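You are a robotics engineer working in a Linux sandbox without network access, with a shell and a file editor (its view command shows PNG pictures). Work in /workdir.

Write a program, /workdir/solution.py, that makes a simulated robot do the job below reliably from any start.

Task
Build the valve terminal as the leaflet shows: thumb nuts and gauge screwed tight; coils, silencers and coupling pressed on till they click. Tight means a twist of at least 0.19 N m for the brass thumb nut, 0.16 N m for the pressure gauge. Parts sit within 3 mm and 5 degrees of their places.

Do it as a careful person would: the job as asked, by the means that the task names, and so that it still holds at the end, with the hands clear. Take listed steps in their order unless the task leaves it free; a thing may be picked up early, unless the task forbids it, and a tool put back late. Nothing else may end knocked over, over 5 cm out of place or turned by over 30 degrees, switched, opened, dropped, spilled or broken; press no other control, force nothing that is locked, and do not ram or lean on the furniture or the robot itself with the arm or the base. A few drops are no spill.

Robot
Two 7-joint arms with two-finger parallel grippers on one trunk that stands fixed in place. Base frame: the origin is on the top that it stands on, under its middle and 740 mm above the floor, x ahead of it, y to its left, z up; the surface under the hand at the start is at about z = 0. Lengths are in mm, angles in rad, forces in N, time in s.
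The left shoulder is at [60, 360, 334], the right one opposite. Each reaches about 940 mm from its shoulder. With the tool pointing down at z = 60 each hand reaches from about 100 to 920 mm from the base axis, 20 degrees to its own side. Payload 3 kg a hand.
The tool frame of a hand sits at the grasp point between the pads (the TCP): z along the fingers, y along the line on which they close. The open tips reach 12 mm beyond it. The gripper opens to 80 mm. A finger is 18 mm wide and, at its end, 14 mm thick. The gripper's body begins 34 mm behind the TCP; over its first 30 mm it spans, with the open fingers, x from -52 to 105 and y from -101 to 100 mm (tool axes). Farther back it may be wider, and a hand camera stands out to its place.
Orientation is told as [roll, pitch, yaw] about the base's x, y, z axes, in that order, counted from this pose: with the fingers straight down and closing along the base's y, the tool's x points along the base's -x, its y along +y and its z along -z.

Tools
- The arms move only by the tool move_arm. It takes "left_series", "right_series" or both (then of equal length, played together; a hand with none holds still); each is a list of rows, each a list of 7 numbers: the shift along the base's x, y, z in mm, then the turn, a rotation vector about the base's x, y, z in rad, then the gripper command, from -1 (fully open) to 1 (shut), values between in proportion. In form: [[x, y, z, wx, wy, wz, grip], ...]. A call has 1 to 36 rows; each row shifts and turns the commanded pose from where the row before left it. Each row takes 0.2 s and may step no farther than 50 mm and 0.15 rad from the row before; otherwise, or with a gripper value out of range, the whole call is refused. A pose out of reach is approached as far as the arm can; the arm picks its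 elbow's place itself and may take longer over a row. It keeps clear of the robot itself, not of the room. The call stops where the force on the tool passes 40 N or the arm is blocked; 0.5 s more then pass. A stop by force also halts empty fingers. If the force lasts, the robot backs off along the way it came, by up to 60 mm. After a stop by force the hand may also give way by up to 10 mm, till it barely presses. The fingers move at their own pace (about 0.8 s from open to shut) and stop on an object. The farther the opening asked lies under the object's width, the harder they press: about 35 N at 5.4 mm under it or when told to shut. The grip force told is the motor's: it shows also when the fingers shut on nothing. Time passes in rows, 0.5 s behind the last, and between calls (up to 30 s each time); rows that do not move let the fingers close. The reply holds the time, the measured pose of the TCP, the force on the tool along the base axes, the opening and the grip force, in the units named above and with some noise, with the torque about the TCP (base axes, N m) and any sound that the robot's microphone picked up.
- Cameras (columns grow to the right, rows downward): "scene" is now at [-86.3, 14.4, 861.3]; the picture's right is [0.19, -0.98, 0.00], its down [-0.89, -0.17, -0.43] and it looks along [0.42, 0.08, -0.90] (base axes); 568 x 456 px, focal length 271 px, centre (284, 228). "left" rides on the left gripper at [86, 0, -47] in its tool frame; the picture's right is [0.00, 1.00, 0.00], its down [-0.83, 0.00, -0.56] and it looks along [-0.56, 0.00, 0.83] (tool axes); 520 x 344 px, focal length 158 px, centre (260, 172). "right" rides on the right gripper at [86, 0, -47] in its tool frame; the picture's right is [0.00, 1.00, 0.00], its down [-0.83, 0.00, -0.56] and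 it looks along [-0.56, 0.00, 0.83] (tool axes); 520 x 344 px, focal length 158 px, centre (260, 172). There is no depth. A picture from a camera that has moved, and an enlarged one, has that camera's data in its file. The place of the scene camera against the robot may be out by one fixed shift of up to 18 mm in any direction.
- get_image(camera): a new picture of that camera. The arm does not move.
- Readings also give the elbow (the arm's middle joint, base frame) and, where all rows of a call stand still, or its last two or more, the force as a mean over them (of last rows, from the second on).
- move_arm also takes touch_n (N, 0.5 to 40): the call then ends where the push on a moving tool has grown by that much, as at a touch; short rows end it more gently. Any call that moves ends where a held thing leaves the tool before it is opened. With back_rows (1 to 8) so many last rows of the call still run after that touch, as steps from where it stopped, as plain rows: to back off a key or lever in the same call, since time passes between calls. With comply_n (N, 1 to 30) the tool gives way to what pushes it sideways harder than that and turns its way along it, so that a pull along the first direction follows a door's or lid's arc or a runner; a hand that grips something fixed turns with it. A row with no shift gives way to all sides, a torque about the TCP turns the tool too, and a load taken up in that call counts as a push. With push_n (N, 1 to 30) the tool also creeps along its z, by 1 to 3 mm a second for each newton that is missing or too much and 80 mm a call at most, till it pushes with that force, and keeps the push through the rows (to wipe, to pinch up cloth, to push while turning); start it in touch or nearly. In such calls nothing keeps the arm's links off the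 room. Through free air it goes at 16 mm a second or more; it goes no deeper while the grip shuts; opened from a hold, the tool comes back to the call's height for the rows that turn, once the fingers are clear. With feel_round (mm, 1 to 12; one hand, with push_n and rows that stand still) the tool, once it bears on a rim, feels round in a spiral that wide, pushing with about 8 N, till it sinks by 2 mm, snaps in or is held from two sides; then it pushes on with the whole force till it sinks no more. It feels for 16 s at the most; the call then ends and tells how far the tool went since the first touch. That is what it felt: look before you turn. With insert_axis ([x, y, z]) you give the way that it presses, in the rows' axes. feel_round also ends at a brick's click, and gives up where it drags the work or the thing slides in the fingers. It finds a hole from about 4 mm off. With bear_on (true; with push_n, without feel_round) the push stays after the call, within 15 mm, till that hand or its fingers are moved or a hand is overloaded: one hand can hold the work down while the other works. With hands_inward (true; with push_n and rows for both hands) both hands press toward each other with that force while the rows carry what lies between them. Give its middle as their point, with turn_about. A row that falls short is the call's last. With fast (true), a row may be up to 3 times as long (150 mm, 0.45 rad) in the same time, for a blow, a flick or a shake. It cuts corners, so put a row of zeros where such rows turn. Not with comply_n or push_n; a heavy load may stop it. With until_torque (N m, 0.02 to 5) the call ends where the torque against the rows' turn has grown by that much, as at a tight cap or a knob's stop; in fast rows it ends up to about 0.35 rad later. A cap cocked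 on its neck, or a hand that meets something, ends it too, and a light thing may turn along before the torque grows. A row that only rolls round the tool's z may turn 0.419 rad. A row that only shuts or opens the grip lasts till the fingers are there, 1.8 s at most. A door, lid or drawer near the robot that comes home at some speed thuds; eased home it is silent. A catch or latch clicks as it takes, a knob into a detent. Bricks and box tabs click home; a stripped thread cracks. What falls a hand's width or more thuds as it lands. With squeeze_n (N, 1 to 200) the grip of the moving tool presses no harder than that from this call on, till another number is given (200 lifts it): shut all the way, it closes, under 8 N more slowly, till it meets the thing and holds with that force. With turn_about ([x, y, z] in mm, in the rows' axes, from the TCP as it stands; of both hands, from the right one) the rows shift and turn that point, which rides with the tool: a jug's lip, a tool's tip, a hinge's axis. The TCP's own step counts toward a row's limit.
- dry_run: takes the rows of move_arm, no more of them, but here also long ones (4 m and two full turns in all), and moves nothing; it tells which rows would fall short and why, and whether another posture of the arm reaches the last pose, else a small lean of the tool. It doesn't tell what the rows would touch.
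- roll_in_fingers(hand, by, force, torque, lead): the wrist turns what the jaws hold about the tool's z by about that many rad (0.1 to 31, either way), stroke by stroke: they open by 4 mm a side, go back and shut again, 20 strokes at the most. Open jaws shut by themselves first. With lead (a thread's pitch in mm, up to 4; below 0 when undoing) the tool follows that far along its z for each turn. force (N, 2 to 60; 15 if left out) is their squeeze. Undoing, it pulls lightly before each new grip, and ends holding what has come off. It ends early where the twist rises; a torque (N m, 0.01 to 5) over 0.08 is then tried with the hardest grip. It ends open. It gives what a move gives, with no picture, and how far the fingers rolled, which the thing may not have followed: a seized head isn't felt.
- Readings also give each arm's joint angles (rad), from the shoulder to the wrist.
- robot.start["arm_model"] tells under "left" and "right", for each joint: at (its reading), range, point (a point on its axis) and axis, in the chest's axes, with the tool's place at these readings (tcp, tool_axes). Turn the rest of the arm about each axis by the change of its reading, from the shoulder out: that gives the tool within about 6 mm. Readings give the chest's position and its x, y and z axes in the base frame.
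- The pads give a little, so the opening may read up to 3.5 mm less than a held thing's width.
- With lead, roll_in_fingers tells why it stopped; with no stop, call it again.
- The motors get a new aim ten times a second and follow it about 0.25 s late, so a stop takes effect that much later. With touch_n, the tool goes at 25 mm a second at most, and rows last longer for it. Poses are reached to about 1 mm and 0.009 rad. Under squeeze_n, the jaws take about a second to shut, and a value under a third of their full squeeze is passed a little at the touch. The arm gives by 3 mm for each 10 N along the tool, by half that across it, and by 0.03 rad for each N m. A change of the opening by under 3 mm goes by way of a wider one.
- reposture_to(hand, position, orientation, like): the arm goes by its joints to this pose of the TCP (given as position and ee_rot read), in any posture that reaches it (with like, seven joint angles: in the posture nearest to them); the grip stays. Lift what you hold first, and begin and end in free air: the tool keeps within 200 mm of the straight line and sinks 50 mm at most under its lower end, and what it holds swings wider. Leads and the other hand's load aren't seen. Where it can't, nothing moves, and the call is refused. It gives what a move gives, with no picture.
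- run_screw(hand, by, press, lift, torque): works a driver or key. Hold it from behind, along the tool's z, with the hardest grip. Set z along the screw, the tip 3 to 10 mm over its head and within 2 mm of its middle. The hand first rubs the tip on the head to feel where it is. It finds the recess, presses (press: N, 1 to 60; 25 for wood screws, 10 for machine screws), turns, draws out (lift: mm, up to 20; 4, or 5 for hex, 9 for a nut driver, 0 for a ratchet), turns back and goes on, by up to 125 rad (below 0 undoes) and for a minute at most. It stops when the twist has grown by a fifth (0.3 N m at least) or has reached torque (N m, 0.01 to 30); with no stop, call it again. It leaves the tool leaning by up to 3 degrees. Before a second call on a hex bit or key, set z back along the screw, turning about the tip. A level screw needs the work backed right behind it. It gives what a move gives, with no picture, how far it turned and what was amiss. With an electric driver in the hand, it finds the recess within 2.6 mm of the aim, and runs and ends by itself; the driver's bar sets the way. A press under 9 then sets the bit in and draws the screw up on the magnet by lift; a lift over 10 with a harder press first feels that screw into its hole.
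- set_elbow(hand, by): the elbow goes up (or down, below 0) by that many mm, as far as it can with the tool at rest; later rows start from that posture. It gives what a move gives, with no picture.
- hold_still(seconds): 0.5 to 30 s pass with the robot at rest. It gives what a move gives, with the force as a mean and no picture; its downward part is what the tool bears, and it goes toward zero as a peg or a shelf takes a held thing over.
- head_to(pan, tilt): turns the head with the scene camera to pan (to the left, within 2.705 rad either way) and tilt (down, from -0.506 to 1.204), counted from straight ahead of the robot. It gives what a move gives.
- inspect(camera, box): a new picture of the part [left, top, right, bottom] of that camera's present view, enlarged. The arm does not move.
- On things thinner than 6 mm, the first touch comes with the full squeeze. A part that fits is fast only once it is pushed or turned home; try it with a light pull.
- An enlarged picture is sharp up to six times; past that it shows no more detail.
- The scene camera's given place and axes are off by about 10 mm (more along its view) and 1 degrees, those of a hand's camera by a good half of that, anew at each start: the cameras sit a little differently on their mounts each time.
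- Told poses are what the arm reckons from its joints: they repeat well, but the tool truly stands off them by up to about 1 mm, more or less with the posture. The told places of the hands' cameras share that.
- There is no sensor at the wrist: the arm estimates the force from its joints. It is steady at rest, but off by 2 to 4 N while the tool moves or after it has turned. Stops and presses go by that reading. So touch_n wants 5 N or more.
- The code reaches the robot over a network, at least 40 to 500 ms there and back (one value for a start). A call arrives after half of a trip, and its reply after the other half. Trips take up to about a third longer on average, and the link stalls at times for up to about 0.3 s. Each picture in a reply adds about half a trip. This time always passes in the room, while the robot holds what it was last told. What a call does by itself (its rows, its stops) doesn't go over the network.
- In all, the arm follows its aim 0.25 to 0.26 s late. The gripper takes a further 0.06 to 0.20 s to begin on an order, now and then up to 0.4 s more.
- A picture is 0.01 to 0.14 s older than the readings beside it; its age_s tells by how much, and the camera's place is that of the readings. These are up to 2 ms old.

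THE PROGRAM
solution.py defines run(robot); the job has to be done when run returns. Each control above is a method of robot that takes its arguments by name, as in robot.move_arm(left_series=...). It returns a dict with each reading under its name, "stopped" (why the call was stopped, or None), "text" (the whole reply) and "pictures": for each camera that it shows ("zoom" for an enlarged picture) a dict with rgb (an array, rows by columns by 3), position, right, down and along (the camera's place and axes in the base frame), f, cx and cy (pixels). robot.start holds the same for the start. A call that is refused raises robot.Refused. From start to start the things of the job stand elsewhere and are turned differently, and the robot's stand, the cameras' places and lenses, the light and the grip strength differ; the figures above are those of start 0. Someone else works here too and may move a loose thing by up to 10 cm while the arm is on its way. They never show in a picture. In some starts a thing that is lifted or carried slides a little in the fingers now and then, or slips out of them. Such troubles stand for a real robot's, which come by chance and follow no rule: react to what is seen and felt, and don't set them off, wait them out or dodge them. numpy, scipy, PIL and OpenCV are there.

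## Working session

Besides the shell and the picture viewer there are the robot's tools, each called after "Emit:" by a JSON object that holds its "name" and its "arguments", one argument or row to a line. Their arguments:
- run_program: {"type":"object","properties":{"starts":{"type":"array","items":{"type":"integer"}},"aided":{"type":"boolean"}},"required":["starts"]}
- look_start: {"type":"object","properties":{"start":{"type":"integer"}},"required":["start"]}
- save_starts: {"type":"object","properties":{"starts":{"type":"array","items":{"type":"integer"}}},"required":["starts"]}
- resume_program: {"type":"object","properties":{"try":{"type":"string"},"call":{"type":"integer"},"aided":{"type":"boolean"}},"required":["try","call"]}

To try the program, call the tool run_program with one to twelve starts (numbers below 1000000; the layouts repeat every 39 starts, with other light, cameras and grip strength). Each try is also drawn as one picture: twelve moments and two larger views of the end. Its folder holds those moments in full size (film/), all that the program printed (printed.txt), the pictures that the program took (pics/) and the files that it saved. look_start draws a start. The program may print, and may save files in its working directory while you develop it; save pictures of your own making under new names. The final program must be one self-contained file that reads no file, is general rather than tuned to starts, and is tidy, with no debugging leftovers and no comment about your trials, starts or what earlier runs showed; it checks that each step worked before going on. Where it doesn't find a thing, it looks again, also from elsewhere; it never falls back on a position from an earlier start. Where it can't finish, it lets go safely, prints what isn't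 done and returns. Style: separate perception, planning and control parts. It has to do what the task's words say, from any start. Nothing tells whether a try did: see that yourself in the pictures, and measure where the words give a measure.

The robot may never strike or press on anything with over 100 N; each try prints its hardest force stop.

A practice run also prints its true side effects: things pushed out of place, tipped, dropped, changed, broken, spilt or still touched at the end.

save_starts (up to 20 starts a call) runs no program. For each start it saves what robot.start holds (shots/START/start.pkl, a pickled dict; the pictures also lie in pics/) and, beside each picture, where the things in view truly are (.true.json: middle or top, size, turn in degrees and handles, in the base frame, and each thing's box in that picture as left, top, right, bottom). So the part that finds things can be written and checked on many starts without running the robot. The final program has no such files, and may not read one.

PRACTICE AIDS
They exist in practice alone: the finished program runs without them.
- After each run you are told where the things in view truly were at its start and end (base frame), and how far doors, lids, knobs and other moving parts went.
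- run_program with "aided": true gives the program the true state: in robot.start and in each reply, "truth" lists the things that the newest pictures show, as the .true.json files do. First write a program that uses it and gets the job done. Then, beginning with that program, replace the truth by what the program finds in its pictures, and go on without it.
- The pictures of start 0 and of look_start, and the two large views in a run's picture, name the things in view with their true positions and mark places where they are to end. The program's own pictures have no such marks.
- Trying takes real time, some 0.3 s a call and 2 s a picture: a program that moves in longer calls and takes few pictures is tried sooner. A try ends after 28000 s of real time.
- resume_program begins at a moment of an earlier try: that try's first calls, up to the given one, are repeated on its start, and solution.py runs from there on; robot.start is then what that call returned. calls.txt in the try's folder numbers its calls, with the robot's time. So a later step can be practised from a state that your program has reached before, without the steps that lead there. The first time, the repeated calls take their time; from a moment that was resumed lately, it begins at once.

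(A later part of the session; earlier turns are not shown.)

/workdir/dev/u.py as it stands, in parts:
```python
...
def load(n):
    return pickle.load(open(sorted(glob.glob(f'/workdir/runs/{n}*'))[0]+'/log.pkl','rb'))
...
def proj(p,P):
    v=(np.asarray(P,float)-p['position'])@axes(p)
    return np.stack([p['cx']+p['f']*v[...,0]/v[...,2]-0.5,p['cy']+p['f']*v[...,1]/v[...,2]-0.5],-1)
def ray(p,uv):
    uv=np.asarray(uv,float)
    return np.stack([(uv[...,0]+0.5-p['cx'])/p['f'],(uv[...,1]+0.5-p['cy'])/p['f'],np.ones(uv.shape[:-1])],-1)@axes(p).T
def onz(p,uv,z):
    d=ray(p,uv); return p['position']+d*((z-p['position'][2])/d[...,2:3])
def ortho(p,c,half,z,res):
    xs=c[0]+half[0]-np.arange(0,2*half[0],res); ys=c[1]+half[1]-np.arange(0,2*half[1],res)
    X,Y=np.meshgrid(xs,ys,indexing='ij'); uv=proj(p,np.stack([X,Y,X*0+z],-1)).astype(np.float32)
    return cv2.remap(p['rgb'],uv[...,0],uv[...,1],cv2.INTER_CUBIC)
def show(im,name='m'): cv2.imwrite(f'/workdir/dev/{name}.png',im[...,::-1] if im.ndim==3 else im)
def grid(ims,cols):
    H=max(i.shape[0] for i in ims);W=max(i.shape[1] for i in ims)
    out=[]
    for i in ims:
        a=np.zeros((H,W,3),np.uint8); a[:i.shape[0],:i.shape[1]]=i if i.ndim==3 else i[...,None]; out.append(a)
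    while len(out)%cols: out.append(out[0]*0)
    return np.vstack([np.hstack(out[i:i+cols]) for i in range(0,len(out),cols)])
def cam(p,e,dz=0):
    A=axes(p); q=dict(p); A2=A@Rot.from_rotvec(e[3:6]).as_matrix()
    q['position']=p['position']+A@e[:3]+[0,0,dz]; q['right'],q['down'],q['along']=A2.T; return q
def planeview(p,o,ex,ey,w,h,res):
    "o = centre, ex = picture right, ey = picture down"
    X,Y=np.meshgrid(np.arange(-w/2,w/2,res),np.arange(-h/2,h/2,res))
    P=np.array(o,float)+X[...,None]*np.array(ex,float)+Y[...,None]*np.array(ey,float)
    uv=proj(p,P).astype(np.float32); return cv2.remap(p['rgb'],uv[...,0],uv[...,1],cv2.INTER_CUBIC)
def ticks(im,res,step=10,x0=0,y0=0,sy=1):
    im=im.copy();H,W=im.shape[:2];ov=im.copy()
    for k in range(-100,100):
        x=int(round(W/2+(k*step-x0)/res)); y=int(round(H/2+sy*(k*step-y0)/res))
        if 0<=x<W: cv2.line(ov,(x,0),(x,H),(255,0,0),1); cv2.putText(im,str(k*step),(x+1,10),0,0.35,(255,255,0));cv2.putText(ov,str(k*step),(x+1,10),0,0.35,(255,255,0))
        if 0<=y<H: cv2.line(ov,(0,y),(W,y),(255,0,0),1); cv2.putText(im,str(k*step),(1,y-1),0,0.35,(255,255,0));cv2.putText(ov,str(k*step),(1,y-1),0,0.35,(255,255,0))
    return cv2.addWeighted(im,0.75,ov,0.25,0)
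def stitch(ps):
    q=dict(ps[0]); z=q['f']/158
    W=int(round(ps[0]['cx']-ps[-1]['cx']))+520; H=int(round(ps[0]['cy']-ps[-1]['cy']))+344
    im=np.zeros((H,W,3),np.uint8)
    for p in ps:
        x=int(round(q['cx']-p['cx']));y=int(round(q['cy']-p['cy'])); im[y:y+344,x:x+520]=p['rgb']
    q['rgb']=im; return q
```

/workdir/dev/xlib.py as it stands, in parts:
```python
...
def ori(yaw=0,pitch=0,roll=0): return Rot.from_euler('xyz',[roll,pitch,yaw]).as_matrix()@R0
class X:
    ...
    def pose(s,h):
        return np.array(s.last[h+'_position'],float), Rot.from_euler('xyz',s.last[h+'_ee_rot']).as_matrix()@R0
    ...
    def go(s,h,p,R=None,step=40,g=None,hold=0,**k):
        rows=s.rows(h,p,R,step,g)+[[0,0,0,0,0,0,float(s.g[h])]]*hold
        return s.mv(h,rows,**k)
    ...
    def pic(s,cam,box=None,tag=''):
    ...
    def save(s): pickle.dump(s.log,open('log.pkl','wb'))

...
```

View /workdir/dev/m.png

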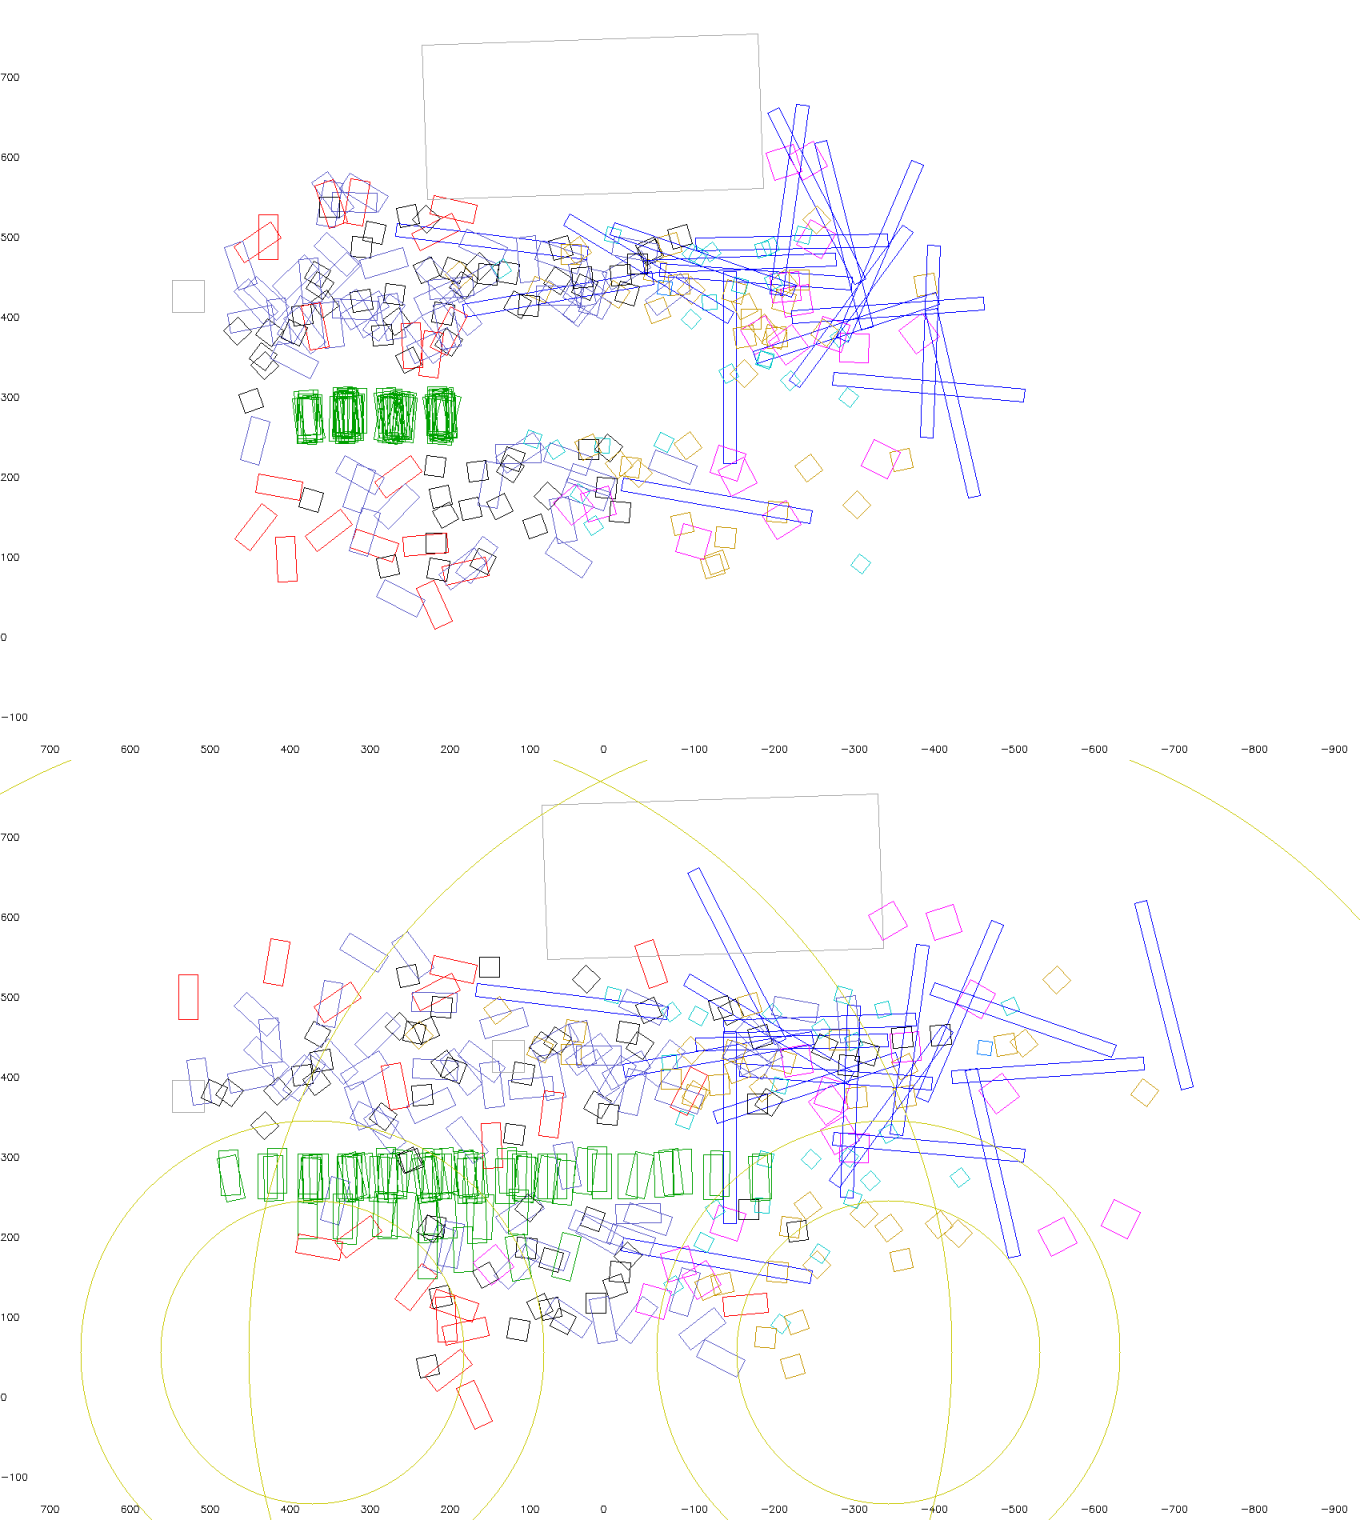

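View /workdir/dev/m2.png

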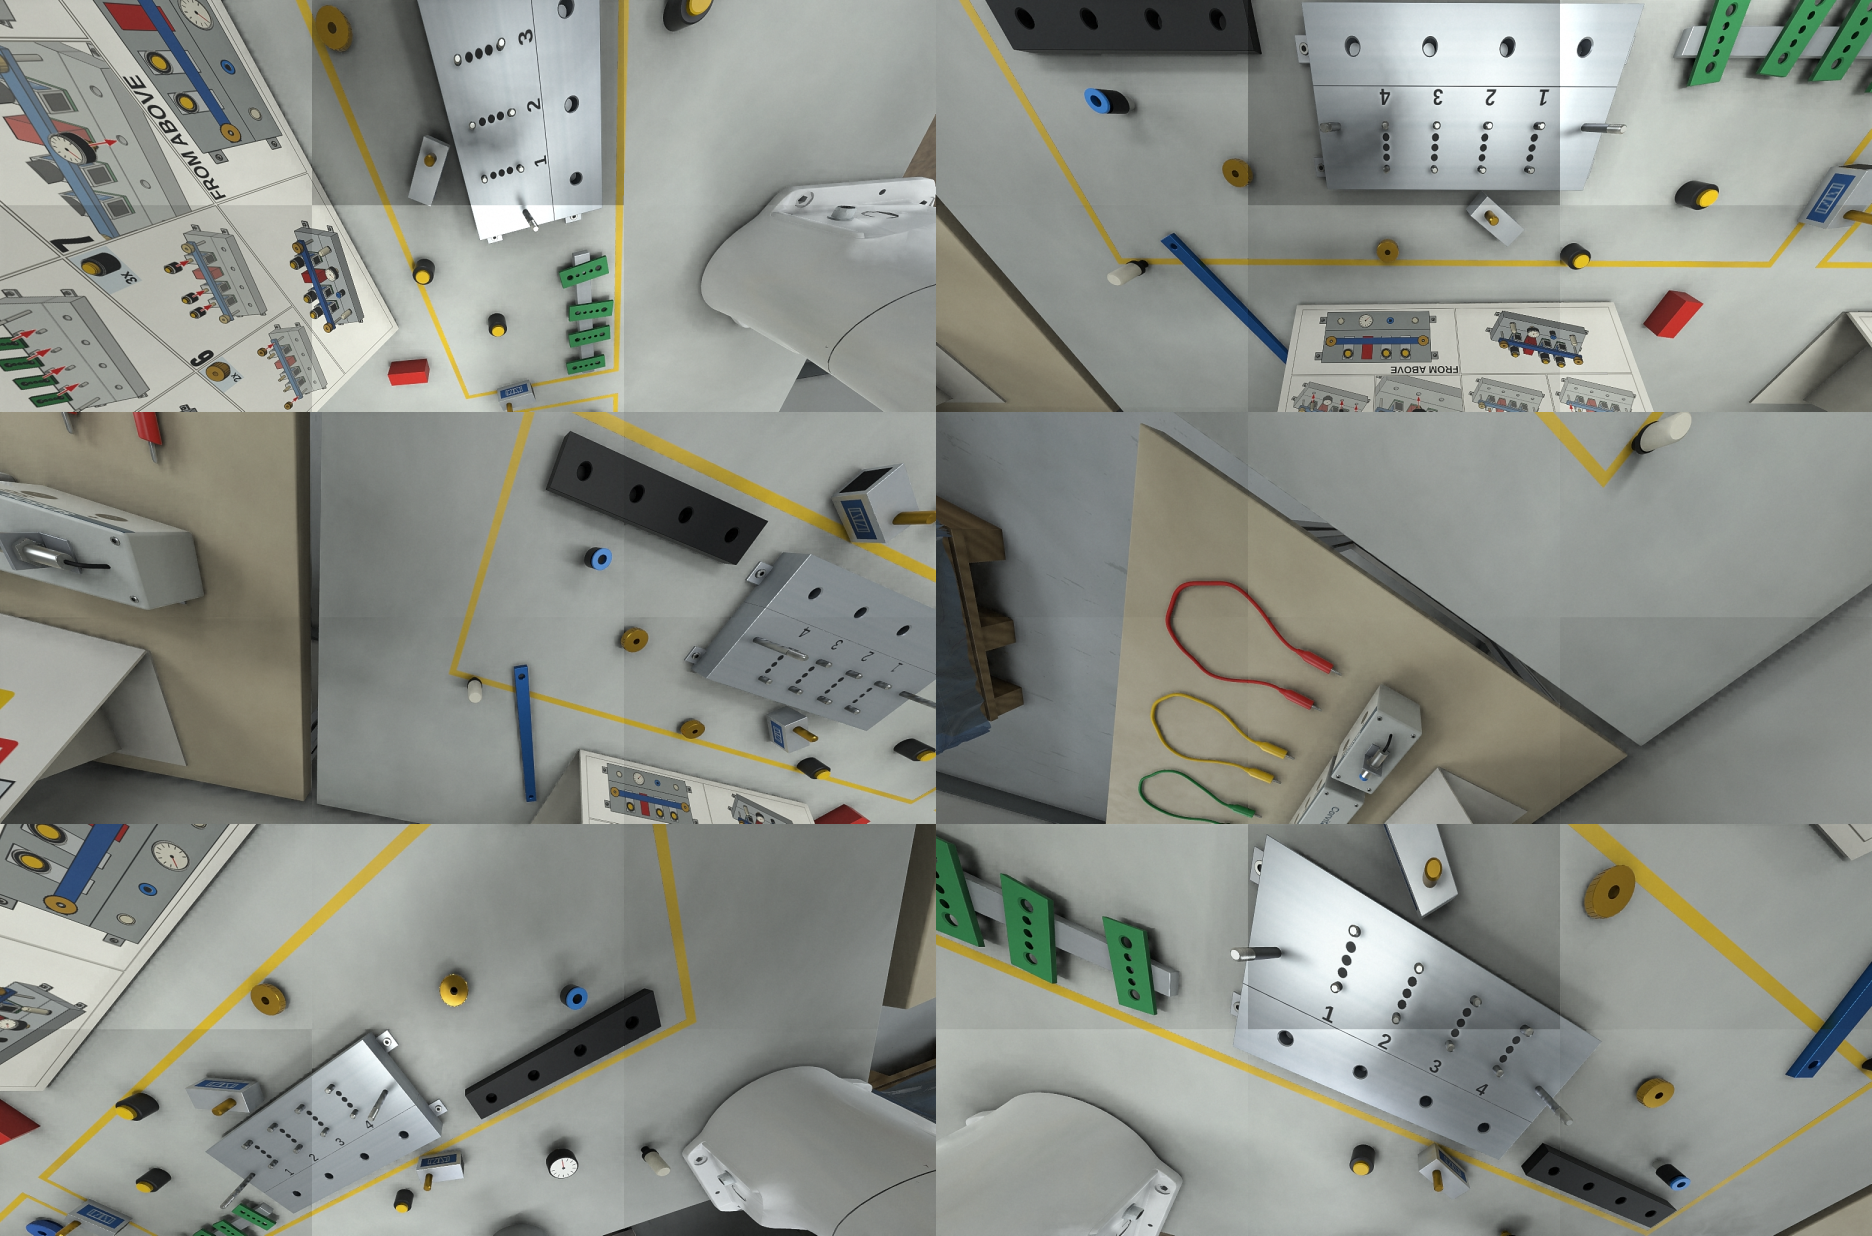

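```bash
cd /workdir/dev && cat > t9.py <<'E'
from u import *
L=load('009'); e=np.load('cal0r.npy')
C=[cam(p,e,28-e[8]) for p in L]
M=[stitch(C[16+6*k:22+6*k]) for k in range(6)]
def loc(u,v): 
    k=int(v//412)*2+int(u//936); return M[k],[(u%936+.5)/.6-.5,(v%412+.5)/.6-.5]
def tri(*pts):
    A=np.zeros((3,3));b=np.zeros(3)
    for q in pts:
        p,uv=loc(*q); d=ray(p,uv);d/=np.linalg.norm(d);Q=np.eye(3)-np.outer(d,d);A+=Q;b+=Q@p['position']
    return np.linalg.solve(A,b)-B
def z0(q,z=0):
    p,uv=loc(*q); return onz(p,uv,z)-B
B=np.array([355.37,100.15,0])
print('holder holes',tri((1025,17),(584,470),(631,1022)),tri((1088,18),(636,493),(580,1050)),tri((1217,19),(731,534),(491,1097),(1553,1170)))
print('holder corners',[z0(q,12) for q in((570,432),(547,488),(737,564),(767,521))])
print('rail',z0((1175,973),10),z0((1180,993),10),z0((1681,57),0),z0((587,377),10))
print('leaflet',z0((1297,303)),z0((1614,301)),z0((397,329)),z0((581,750)),z0((555,824)))
print('tape',z0((1122,263)),z0((1773,264)),z0((690,1020)),z0((616,371)))
print('table edge',z0((320,420)),z0((317,800)),z0((1640,745)),z0((870,1050)),z0((800,365)),z0((905,165)))
B=B*0
print('right foot',[z0(q,5) for q in((683,1158),(727,1210),(692,1133),(720,1095))])
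print('left foot',[z0(q,5) for q in((1182,1182),(1160,1152),(1167,1235),(765,208),(775,188),(702,285),(730,318),(935,180))])
def prof(i,c,h):
    p=C[i]; d=np.array(c)-p['position'][:2]; d/=np.linalg.norm(d)
    return ticks(planeview(p,[*c,h/2],[d[1],-d[0],0],[0,0,-1],44,66,0.1),0.1,5,0,h/2,-1)
def ov(i,c,rings):
    p=C[i]; im=cv2.resize(p['rgb'],None,fx=2,fy=2,interpolation=cv2.INTER_CUBIC); im=(255*(im/255.)**.6).astype(np.uint8)
    for r,z in rings:
        a=np.linspace(0,2*np.pi,60); P=np.stack([c[0]+r*np.cos(a),c[1]+r*np.sin(a),a*0+z],1)
        for u,v in proj(p,P): cv2.circle(im,(int((u*2+.5)*8),int((v*2+.5)*8)),6,(255,0,0),-1,cv2.LINE_AA,3)
    u,v=(proj(p,[*c,rings[-1][1]/2])*2).astype(int); im=cv2.copyMakeBorder(im,300,300,300,300,0); return im[v:v+600,u+80:u+520]
g=onz(C[8],[213.5/.8,(748.5-550)/.8],33)[:2]; print(g)
s=onz(C[4],[261/.8,(384-275)/.8],0)[:2]; print(s)
show(grid([ov(0,(380.1,-117.5),[(7,0),(12,4),(12,14.3),(11.4,15)]),ov(2,(322.7,-204.07),[(5,0),(9,10),(9,30),(9,32),(9,34)]),ov(14,(467.24,251.49),[(12.5,0),(12.5,22),(8,23),(8,27)]),ov(15,(467.24,251.49),[(12.5,0),(12.5,22),(8,23),(8,27)]),
 ov(8,g,[(5,0),(18,15),(18,32),(16,33)]),ov(4,s,[(5,0),(9,12),(9,18),(8,45)]),ov(5,s,[(5,0),(9,12),(9,18),(8,45)]),ov(10,(222.03,22.0),[(4,28),(4,50)])],4))
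E
python3 t9.py
```

```text
holder holes [ -85.518 -345.301   14.387] [ -85.178 -295.549   15.436] [ -85.056 -195.489   14.919]
holder corners [array([-102.687, -366.548,   12.   ]), array([ -66.172, -368.767,   12.   ]), array([ -68.01 , -168.615,   12.   ]), array([-103.103, -169.866,   12.   ])]
rail [-64.624 176.258  10.   ] [-77.25  172.327  10.   ] [-66.441 188.161   0.   ] [-73.214 394.731  10.   ]
leaflet [ 186.451 -193.615    0.   ] [180.508 232.837   0.   ] [182.993 231.369   0.   ] [ 190.34  -186.844    0.   ] [  75.047 -337.88     0.   ]
tape [ 128.94  -399.019    0.   ] [125.535 406.21    0.   ] [-120.838 -400.813    0.   ] [-121.902  405.317    0.   ]
table edge [ -53.183 -560.152    0.   ] [ 419.544 -557.898    0.   ] [ 427.96  -559.027    0.   ] [-251.946 -557.342    0.   ] [-405.728  471.502    0.   ] [-407.035  174.737    0.   ]
right foot [array([  56.764, -264.598,    5.   ]), array([ -86.169, -304.998,    5.   ]), array([  93.296, -280.411,    5.   ]), array([ 132.706, -314.945,    5.   ])]
left foot [array([ 64.521, 262.861,   5.   ]), array([100.952, 286.139,   5.   ]), array([-47.517, 275.229,   5.   ]), array([ 80.809, 281.837,   5.   ]), array([ 76.641, 261.658,   5.   ]), array([130.885, 367.731,   5.   ]), array([ 83.904, 434.905,   5.   ]), array([-83.669, 297.699,   5.   ])]
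[ 151.052 -126.917]
[ 484.911 -271.173]
```

View /workdir/dev/m.png

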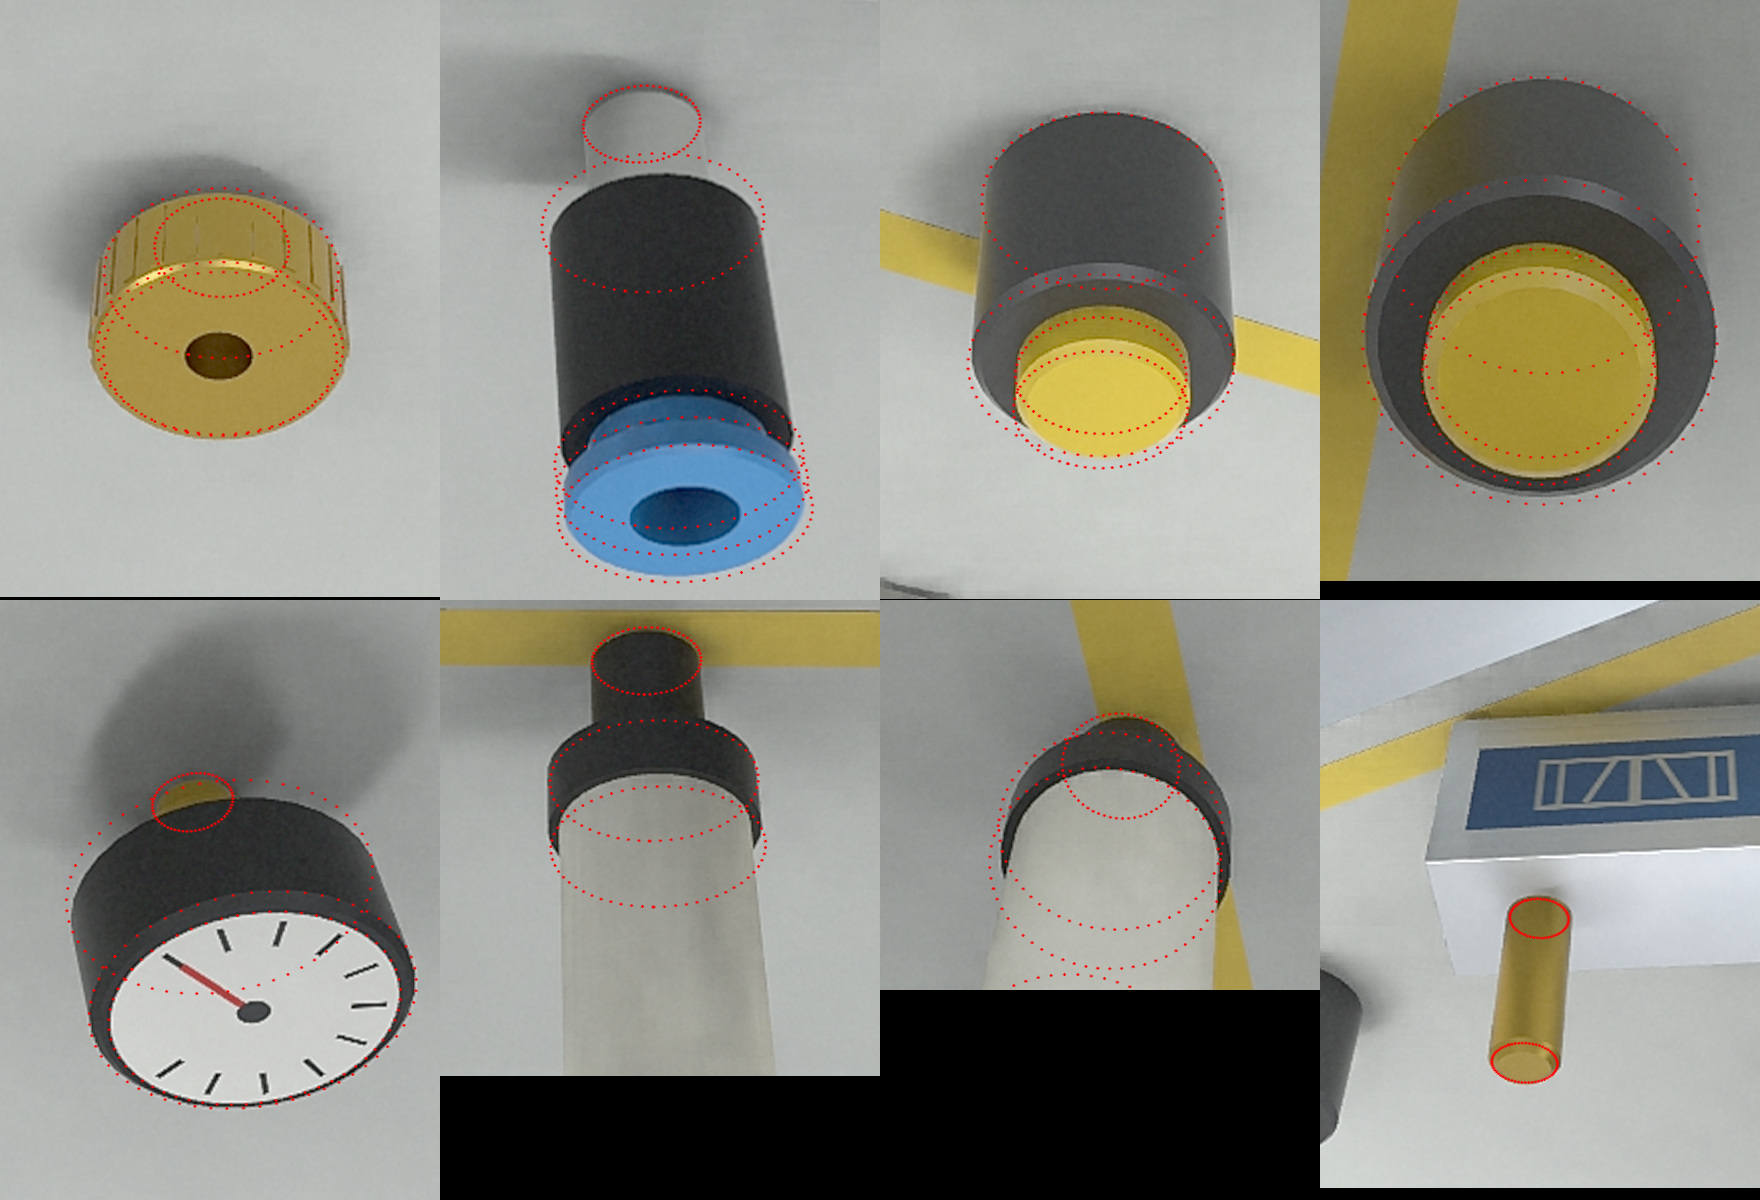

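```bash
cd /workdir
cat dev/xlib.py > solution.py && cat >> solution.py <<'E'
import sys
def run(robot):
    sys.stdout=open('out.txt','w')
    x=X(robot)
    try:
        for h,s in(('left',1),('right',-1)):
            x.go(h,[430,s*600,320],ori(s*.6)); x.go(h,[150,s*810,320],ori(s*1.37)); print(x.last[h+'_joint angles'],x.last[h+'_elbow'])
        r=robot.head_to(pan=0,tilt=1.2); print(r['text'], list(r['pictures']))
        x.pic('scene')
        for j in range(2):
            for i in range(4): x.pic('scene',[56+113*i,120+91*j,56+113*i+113,120+91*j+91])
        for i in range(3): x.pic('scene',[189*i,130,189*i+189,282])
        if abs(robot.start['left_position'][0]-529.1)<.2:
          for h,p,yaw,pitch in [('left',(175,-370,16),0,0),('left',(175,-370,16),-3.1,0),('left',(200,-370,16),-3.1,0),('left',(230,-370,16),-3.1,0),('left',(175,-370,16),-3.1,-.45),('left',(42,-241,16),-1.57,0),('left',(42,-200,16),-1.57,0),('left',(95,-226,40),-1.3,0),('right',(175,-370,16),0,.87),('right',(175,-370,16),3.1,-.45),('right',(42,-241,16),1.57,.8),('right',(100,0,24),1.57,0),('right',(150,0,24),1.57,0),('right',(100,0,24),3.1,0)]:
            s=1 if h=='left' else -1
            rows=[];p0,R=x.pose(h)
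            for q,Rq in (([430,s*500,250],ori(0)),([420,p[1],200],ori(yaw/2)),([p[0],p[1],130],ori(yaw,pitch)),(p,ori(yaw,pitch))):
                rows.append([*map(float,np.array(q)-p0),*map(float,Rot.from_matrix(Rq@R.T).as_rotvec()),0.]);p0=np.array(q);R=Rq
            print(h,p,yaw,pitch,robot.dry_run(**{h+'_series':rows})['text'])
    finally: x.save(); sys.stdout.flush()
E
```

```text
(no output)
```

Emit:
{"name": "run_program", "arguments": {
  "starts": [0,3,9,14],
  "aided": true
}}

```text
start 0: the program ran to its end; ended at 15 s after 31 calls; force stops 0; side effects: none; picture: runs/010_start0/film.png
truly, at the start (base frame, mm): seal plate middle [280.0, 303.0, 12.0], turned -83.0 degrees; solenoid valve middle [216.0, 9.0, 26.0], turned -21.0 degrees; seal plate middle [274.0, 363.0, 12.0], turned -96.0 degrees; solenoid valve middle [423.0, 148.0, 26.0], turned 143.0 degrees; seal plate middle [277.0, 408.0, 12.0], turned -88.0 degrees; blanking block middle [547.0, 404.0, 14.0], turned -99.0 degrees; seal plate middle [284.0, 463.0, 12.0], turned -87.0 degrees; solenoid valve middle [398.0, 501.0, 26.0], turned -82.0 degrees; clamp bar middle [555.0, -171.0, 4.0], turned 27.0 degrees; brass thumb nut middle [461.0, 31.0, 8.0], turned -10.0 degrees; brass thumb nut middle [379.0, -118.0, 8.0], turned 164.0 degrees; valve coil middle [467.0, 251.0, 14.0], turned -45.0 degrees; valve coil middle [190.0, 92.0, 14.0], turned 84.0 degrees; valve coil middle [398.0, 354.0, 14.0], turned -144.0 degrees; pressure gauge middle [150.0, -127.0, 17.0], turned 122.0 degrees; silencer middle [95.0, -226.0, 23.0], turned 143.0 degrees
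truly, at the end (base frame, mm): seal plate middle [280.0, 303.0, 12.0], turned -83.0 degrees; solenoid valve middle [216.0, 9.0, 26.0], turned -21.0 degrees; seal plate middle [274.0, 363.0, 12.0], turned -96.0 degrees; solenoid valve middle [423.0, 148.0, 26.0], turned 143.0 degrees; seal plate middle [277.0, 408.0, 12.0], turned -88.0 degrees; blanking block middle [547.0, 404.0, 14.0], turned -99.0 degrees; solenoid valve middle [398.0, 501.0, 26.0], turned -82.0 degrees; clamp bar middle [555.0, -171.0, 4.0], turned 27.0 degrees; brass thumb nut middle [461.0, 31.0, 8.0], turned -10.0 degrees; brass thumb nut middle [379.0, -118.0, 8.0], turned 164.0 degrees; valve coil middle [467.0, 251.0, 14.0], turned -45.0 degrees; valve coil middle [190.0, 92.0, 14.0], turned 84.0 degrees; valve coil middle [398.0, 354.0, 14.0], turned -144.0 degrees; pressure gauge middle [150.0, -127.0, 17.0], turned 122.0 degrees; silencer middle [95.0, -226.0, 23.0], turned 143.0 degrees; silencer middle [483.0, -272.0, 23.0], turned -7.0 degrees

start 3: the program ran to its end; ended at 15 s after 17 calls; force stops 0; side effects: none; picture: runs/010_start3/film.png
truly, at the start (base frame, mm): seal plate middle [276.0, 94.0, 12.0], turned -94.0 degrees; solenoid valve middle [249.0, 331.0, 26.0], turned 75.0 degrees; seal plate middle [275.0, 157.0, 12.0], turned -86.0 degrees; solenoid valve middle [189.0, 201.0, 26.0], turned 71.0 degrees; seal plate middle [281.0, 216.0, 12.0], turned -80.0 degrees; blanking block middle [497.0, 328.0, 14.0], turned 34.0 degrees; seal plate middle [275.0, 265.0, 12.0], turned -93.0 degrees; solenoid valve middle [413.0, 206.0, 26.0], turned 177.0 degrees; clamp bar middle [498.0, 35.0, 4.0], turned -97.0 degrees; brass thumb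 nut middle [444.0, -507.0, 8.0], turned -170.0 degrees; brass thumb nut middle [378.0, -321.0, 8.0], turned -84.0 degrees; valve coil middle [485.0, -164.0, 14.0], turned -63.0 degrees; valve coil middle [180.0, -35.0, 14.0], turned -132.0 degrees; valve coil middle [408.0, 96.0, 14.0], turned -10.0 degrees; pressure gauge middle [170.0, -98.0, 17.0], turned 105.0 degrees; silencer middle [483.0, -215.0, 23.0], turned 45.0 degrees
truly, at the end (base frame, mm): seal plate middle [276.0, 94.0, 12.0], turned -94.0 degrees; solenoid valve middle [249.0, 331.0, 26.0], turned 75.0 degrees; seal plate middle [275.0, 157.0, 12.0], turned -86.0 degrees; solenoid valve middle [189.0, 201.0, 26.0], turned 71.0 degrees; seal plate middle [281.0, 216.0, 12.0], turned -80.0 degrees; blanking block middle [497.0, 328.0, 14.0], turned 34.0 degrees; seal plate middle [275.0, 265.0, 12.0], turned -93.0 degrees; solenoid valve middle [413.0, 206.0, 26.0], turned 177.0 degrees; clamp bar middle [498.0, 35.0, 4.0], turned -97.0 degrees; brass thumb nut middle [444.0, -507.0, 8.0], turned -170.0 degrees; brass thumb nut middle [378.0, -321.0, 8.0], turned -84.0 degrees; valve coil middle [485.0, -164.0, 14.0], turned -63.0 degrees; valve coil middle [180.0, -35.0, 14.0], turned -132.0 degrees; valve coil middle [408.0, 96.0, 14.0], turned -10.0 degrees; pressure gauge middle [170.0, -98.0, 17.0], turned 105.0 degrees; silencer middle [483.0, -215.0, 23.0], turned 45.0 degrees

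start 9: the program ran to its end; ended at 14 s after 17 calls; force stops 0; side effects: none; picture: runs/010_start9/film.png
truly, at the start (base frame, mm): seal plate middle [284.0, 250.0, 12.0], turned -97.0 degrees; solenoid valve middle [182.0, 68.0, 26.0], turned 161.0 degrees; seal plate middle [280.0, 310.0, 12.0], turned -75.0 degrees; solenoid valve middle [449.0, 412.0, 26.0], turned 95.0 degrees; seal plate middle [280.0, 360.0, 12.0], turned -90.0 degrees; blanking block middle [204.0, 302.0, 14.0], turned 36.0 degrees; seal plate middle [280.0, 416.0, 12.0], turned -90.0 degrees; solenoid valve middle [194.0, 186.0, 26.0], turned -99.0 degrees; clamp bar middle [390.0, -258.0, 4.0], turned -72.0 degrees; brass thumb nut middle [456.0, 226.0, 8.0], turned 42.0 degrees; brass thumb nut middle [169.0, -271.0, 8.0], turned -135.0 degrees; valve coil middle [384.0, 463.0, 14.0], turned -128.0 degrees; valve coil middle [424.0, 348.0, 14.0], turned -82.0 degrees; pressure gauge middle [123.0, -67.0, 17.0], turned -16.0 degrees; silencer middle [422.0, -87.0, 9.0], turned 91.0 degrees; silencer middle [485.0, -89.0, 23.0], turned -144.0 degrees
truly, at the end (base frame, mm): seal plate middle [284.0, 250.0, 12.0], turned -97.0 degrees; solenoid valve middle [182.0, 68.0, 26.0], turned 161.0 degrees; seal plate middle [280.0, 310.0, 12.0], turned -75.0 degrees; solenoid valve middle [449.0, 412.0, 26.0], turned 95.0 degrees; seal plate middle [280.0, 360.0, 12.0], turned -90.0 degrees; blanking block middle [204.0, 302.0, 14.0], turned 36.0 degrees; seal plate middle [280.0, 416.0, 12.0], turned -90.0 degrees; solenoid valve middle [194.0, 186.0, 26.0], turned -99.0 degrees; clamp bar middle [390.0, -258.0, 4.0], turned -72.0 degrees; brass thumb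 nut middle [456.0, 226.0, 8.0], turned 42.0 degrees; brass thumb nut middle [169.0, -271.0, 8.0], turned -135.0 degrees; valve coil middle [384.0, 463.0, 14.0], turned -128.0 degrees; valve coil middle [424.0, 348.0, 14.0], turned -82.0 degrees; pressure gauge middle [123.0, -67.0, 17.0], turned -16.0 degrees; silencer middle [422.0, -87.0, 9.0], turned 91.0 degrees; red lab plug middle [340.0, -640.0, 6.0], turned -90.0 degrees

start 14: the program ran to its end; ended at 16 s after 17 calls; force stops 0; side effects: none; picture: runs/010_start14/film.png
truly, at the start (base frame, mm): seal plate middle [277.0, -199.0, 12.0], turned -86.0 degrees; solenoid valve middle [135.0, -106.0, 26.0], turned 73.0 degrees; seal plate middle [279.0, -141.0, 12.0], turned -90.0 degrees; solenoid valve middle [400.0, -21.0, 26.0], turned 59.0 degrees; seal plate middle [285.0, -89.0, 12.0], turned -83.0 degrees; blanking block middle [119.0, -182.0, 14.0], turned -175.0 degrees; seal plate middle [280.0, -34.0, 12.0], turned -90.0 degrees; solenoid valve middle [451.0, -198.0, 26.0], turned 136.0 degrees; clamp bar middle [506.0, -705.0, 4.0], turned -166.0 degrees; brass thumb nut middle [208.0, -448.0, 8.0], turned -44.0 degrees; valve coil middle [456.0, -426.0, 14.0], turned 95.0 degrees; valve coil middle [372.0, -211.0, 14.0], turned 146.0 degrees; valve coil middle [211.0, -247.0, 14.0], turned -83.0 degrees; silencer middle [464.0, -277.0, 23.0], turned -146.0 degrees; hose coupling middle [440.0, -481.0, 17.0], turned 84.0 degrees; cylinder cap middle [430.0, 115.0, 7.0], turned -90.0 degrees
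truly, at the end (base frame, mm): seal plate middle [277.0, -199.0, 12.0], turned -86.0 degrees; solenoid valve middle [135.0, -106.0, 26.0], turned 73.0 degrees; seal plate middle [279.0, -141.0, 12.0], turned -90.0 degrees; solenoid valve middle [400.0, -21.0, 26.0], turned 59.0 degrees; seal plate middle [285.0, -89.0, 12.0], turned -83.0 degrees; blanking block middle [119.0, -182.0, 14.0], turned -175.0 degrees; seal plate middle [280.0, -34.0, 12.0], turned -90.0 degrees; solenoid valve middle [451.0, -198.0, 26.0], turned 136.0 degrees; clamp bar middle [506.0, -705.0, 4.0], turned -166.0 degrees; valve coil middle [456.0, -426.0, 14.0], turned 95.0 degrees; valve coil middle [372.0, -211.0, 14.0], turned 146.0 degrees; valve coil middle [211.0, -247.0, 14.0], turned -83.0 degrees; silencer middle [464.0, -277.0, 23.0], turned -146.0 degrees; silencer middle [37.0, -687.0, 23.0], turned -158.0 degrees; hose coupling middle [440.0, -481.0, 17.0], turned 84.0 degrees
```

```bash
cd /workdir && grep -v "^left_\|^right_\|^chest\|^time\|joints allow" runs/010_start0/out.txt | cut -c1-420; cd dev; cat > t10.py <<'E'
from u import *
out=[]
for s in (0,3,9,14):
    L=load(f'010_start{s}'); acc=None
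    for p in L[0:9]:
        o=ortho(p,(300,-120),(420,850),0,1.75)
        acc=o if acc is None else np.where(cv2.erode(o.max(2),np.ones((3,3)))[...,None]>0,o,acc)
    out.append(acc); print(L[0]['f'],L[0]['position'])
show(grid(out,2))
show(grid([load('010_start0')[3]['rgb'],load('010_start3')[2]['rgb'],load('010_start9')[3]['rgb'],load('010_start14')[2]['rgb'],load('010_start14')[3]['rgb'],load('010_start0')[7]['rgb']],3),'m2')
E
python3 t10.py
```

```text
l [429.1, 600.1, 319.8] [0.002, -0.003, 0.602] F [-1.2, -3.8, 0.3] T [0.47, -0.26, -0.06] o 80.0 0.1 False [] n=6 real=2.4 sim=1.8
l [150.6, 809.7, 319.6] [-0.005, 0.005, 1.366] F [-1.4, -1.8, -1.1] T [0.11, -0.29, -0.01] o 80.0 0.1 False [] n=9 real=2.8 sim=2.4
[-0.801, -0.291, -0.546, 2.374, -0.169, 1.03, 0.127] [13.0, 373.1, 657.1]
r [430.9, -600.4, 320.6] [0.003, 0.002, -0.599] F [1.3, 4.6, 0.1] T [-0.51, 0.16, -0.01] o 80.0 0.1 False [] n=13 real=4.9 sim=3.9
r [150.0, -810.7, 320.0] [-0.001, 0.002, -1.369] F [2.0, 4.2, 0.1] T [-0.63, 0.13, 0.03] o 80.0 0.1 False [] n=9 real=5.1 sim=3.1
[-0.539, -0.354, -0.787, 2.368, -0.29, 1.051, 0.222] [-17.0, -382.2, 651.0]
head pan, tilt: [0.002, 1.201] []
left (175, -370, 16) 0 0 left hand would fall short: row 2, 3, 4 (row 2: the arm is stretched; short by 12.0 mm and 0.0 rad; no clear posture reaches the last pose from here)
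left (175, -370, 16) -3.1 0 left hand would fall short: row 2, 3, 4 (row 2: the arm is stretched; short by 11.0 mm and 0.017 rad; no clear posture reaches the last pose from here)
left (200, -370, 16) -3.1 0 left hand would fall short: row 2, 3, 4 (row 2: the arm is stretched; short by 11.0 mm and 0.017 rad; no clear posture reaches the last pose from here; it does with the tool turned by [-0.384, 0.349, 0.0] rad about the base axes)
left (230, -370, 16) -3.1 0 left hand would fall short: row 2, 3, 4 (row 2: the arm is stretched; short by 11.0 mm and 0.017 rad; another posture of the arm reaches the last pose)
left (175, -370, 16) -3.1 -0.45 left hand would fall short: row 2, 3, 4 (row 2: the arm is stretched; short by 11.0 mm and 0.017 rad; no clear posture reaches the last pose from here; it does with the tool turned by [-0.349, 0.349, 0.157] rad about the base axes)
left (42, -241, 16) -1.57 0 left hand would fall short: row 3, 4 (row 3: the arm would meet the other arm; short by 165.0 mm and 0.332 rad; no clear posture reaches the last pose from here)
left (42, -200, 16) -1.57 0 left hand would fall short: row 3, 4 (row 3: the arm would meet the other arm; short by 132.0 mm and 0.262 rad; another posture of the arm reaches the last pose)
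left (95, -226, 40) -1.3 0 left hand would fall short: row 3, 4 (row 3: the arm would meet the other arm; short by 102.0 mm and 0.209 rad; no clear posture reaches the last pose from here; it does with the tool turned by [-0.506, -0.14, 0.0] rad about the base axes)
right (175, -370, 16) 0 0.87 right hand would fall short: row 4 (row 4: the arm would meet the robot's body; short by 34.0 mm and 0.0 rad; no clear posture reaches the last pose from here; it does with the tool turned by [-0.122, 0.192, 0.14] rad about the base axes)
right (175, -370, 16) 3.1 -0.45 right hand would fall short: row 3, 4 (row 3: the arm would meet the robot's body; short by 97.0 mm and 0.593 rad; no clear posture reaches the last pose from here; it does with the tool turned by [0.017, 0.262, 0.0] rad about the base axes)
right (42, -241, 16) 1.57 0.8 right hand would fall short: row 4 (row 4: the arm would meet the robot's body; short by 37.0 mm and 0.0 rad; no clear posture reaches the last pose from here; it does with the tool turned by [-0.192, 0.122, -0.14] rad about the base axes)
right (100, 0, 24) 1.57 0 right hand would fall short: row 3, 4 (row 3: the arm would meet the robot's body; short by 4.0 mm and 0.017 rad; no clear posture reaches the last pose from here)
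right (150, 0, 24) 1.57 0 every row is in reach
right (100, 0, 24) 3.1 0 every row is in reach
271.2 [-92.2   0.1 856.3]
223.5 [-92.3   0.  856.2]
213.9 [-92.2  -0.  856.3]
237.5 [-92.3  -0.1 856.2]
```

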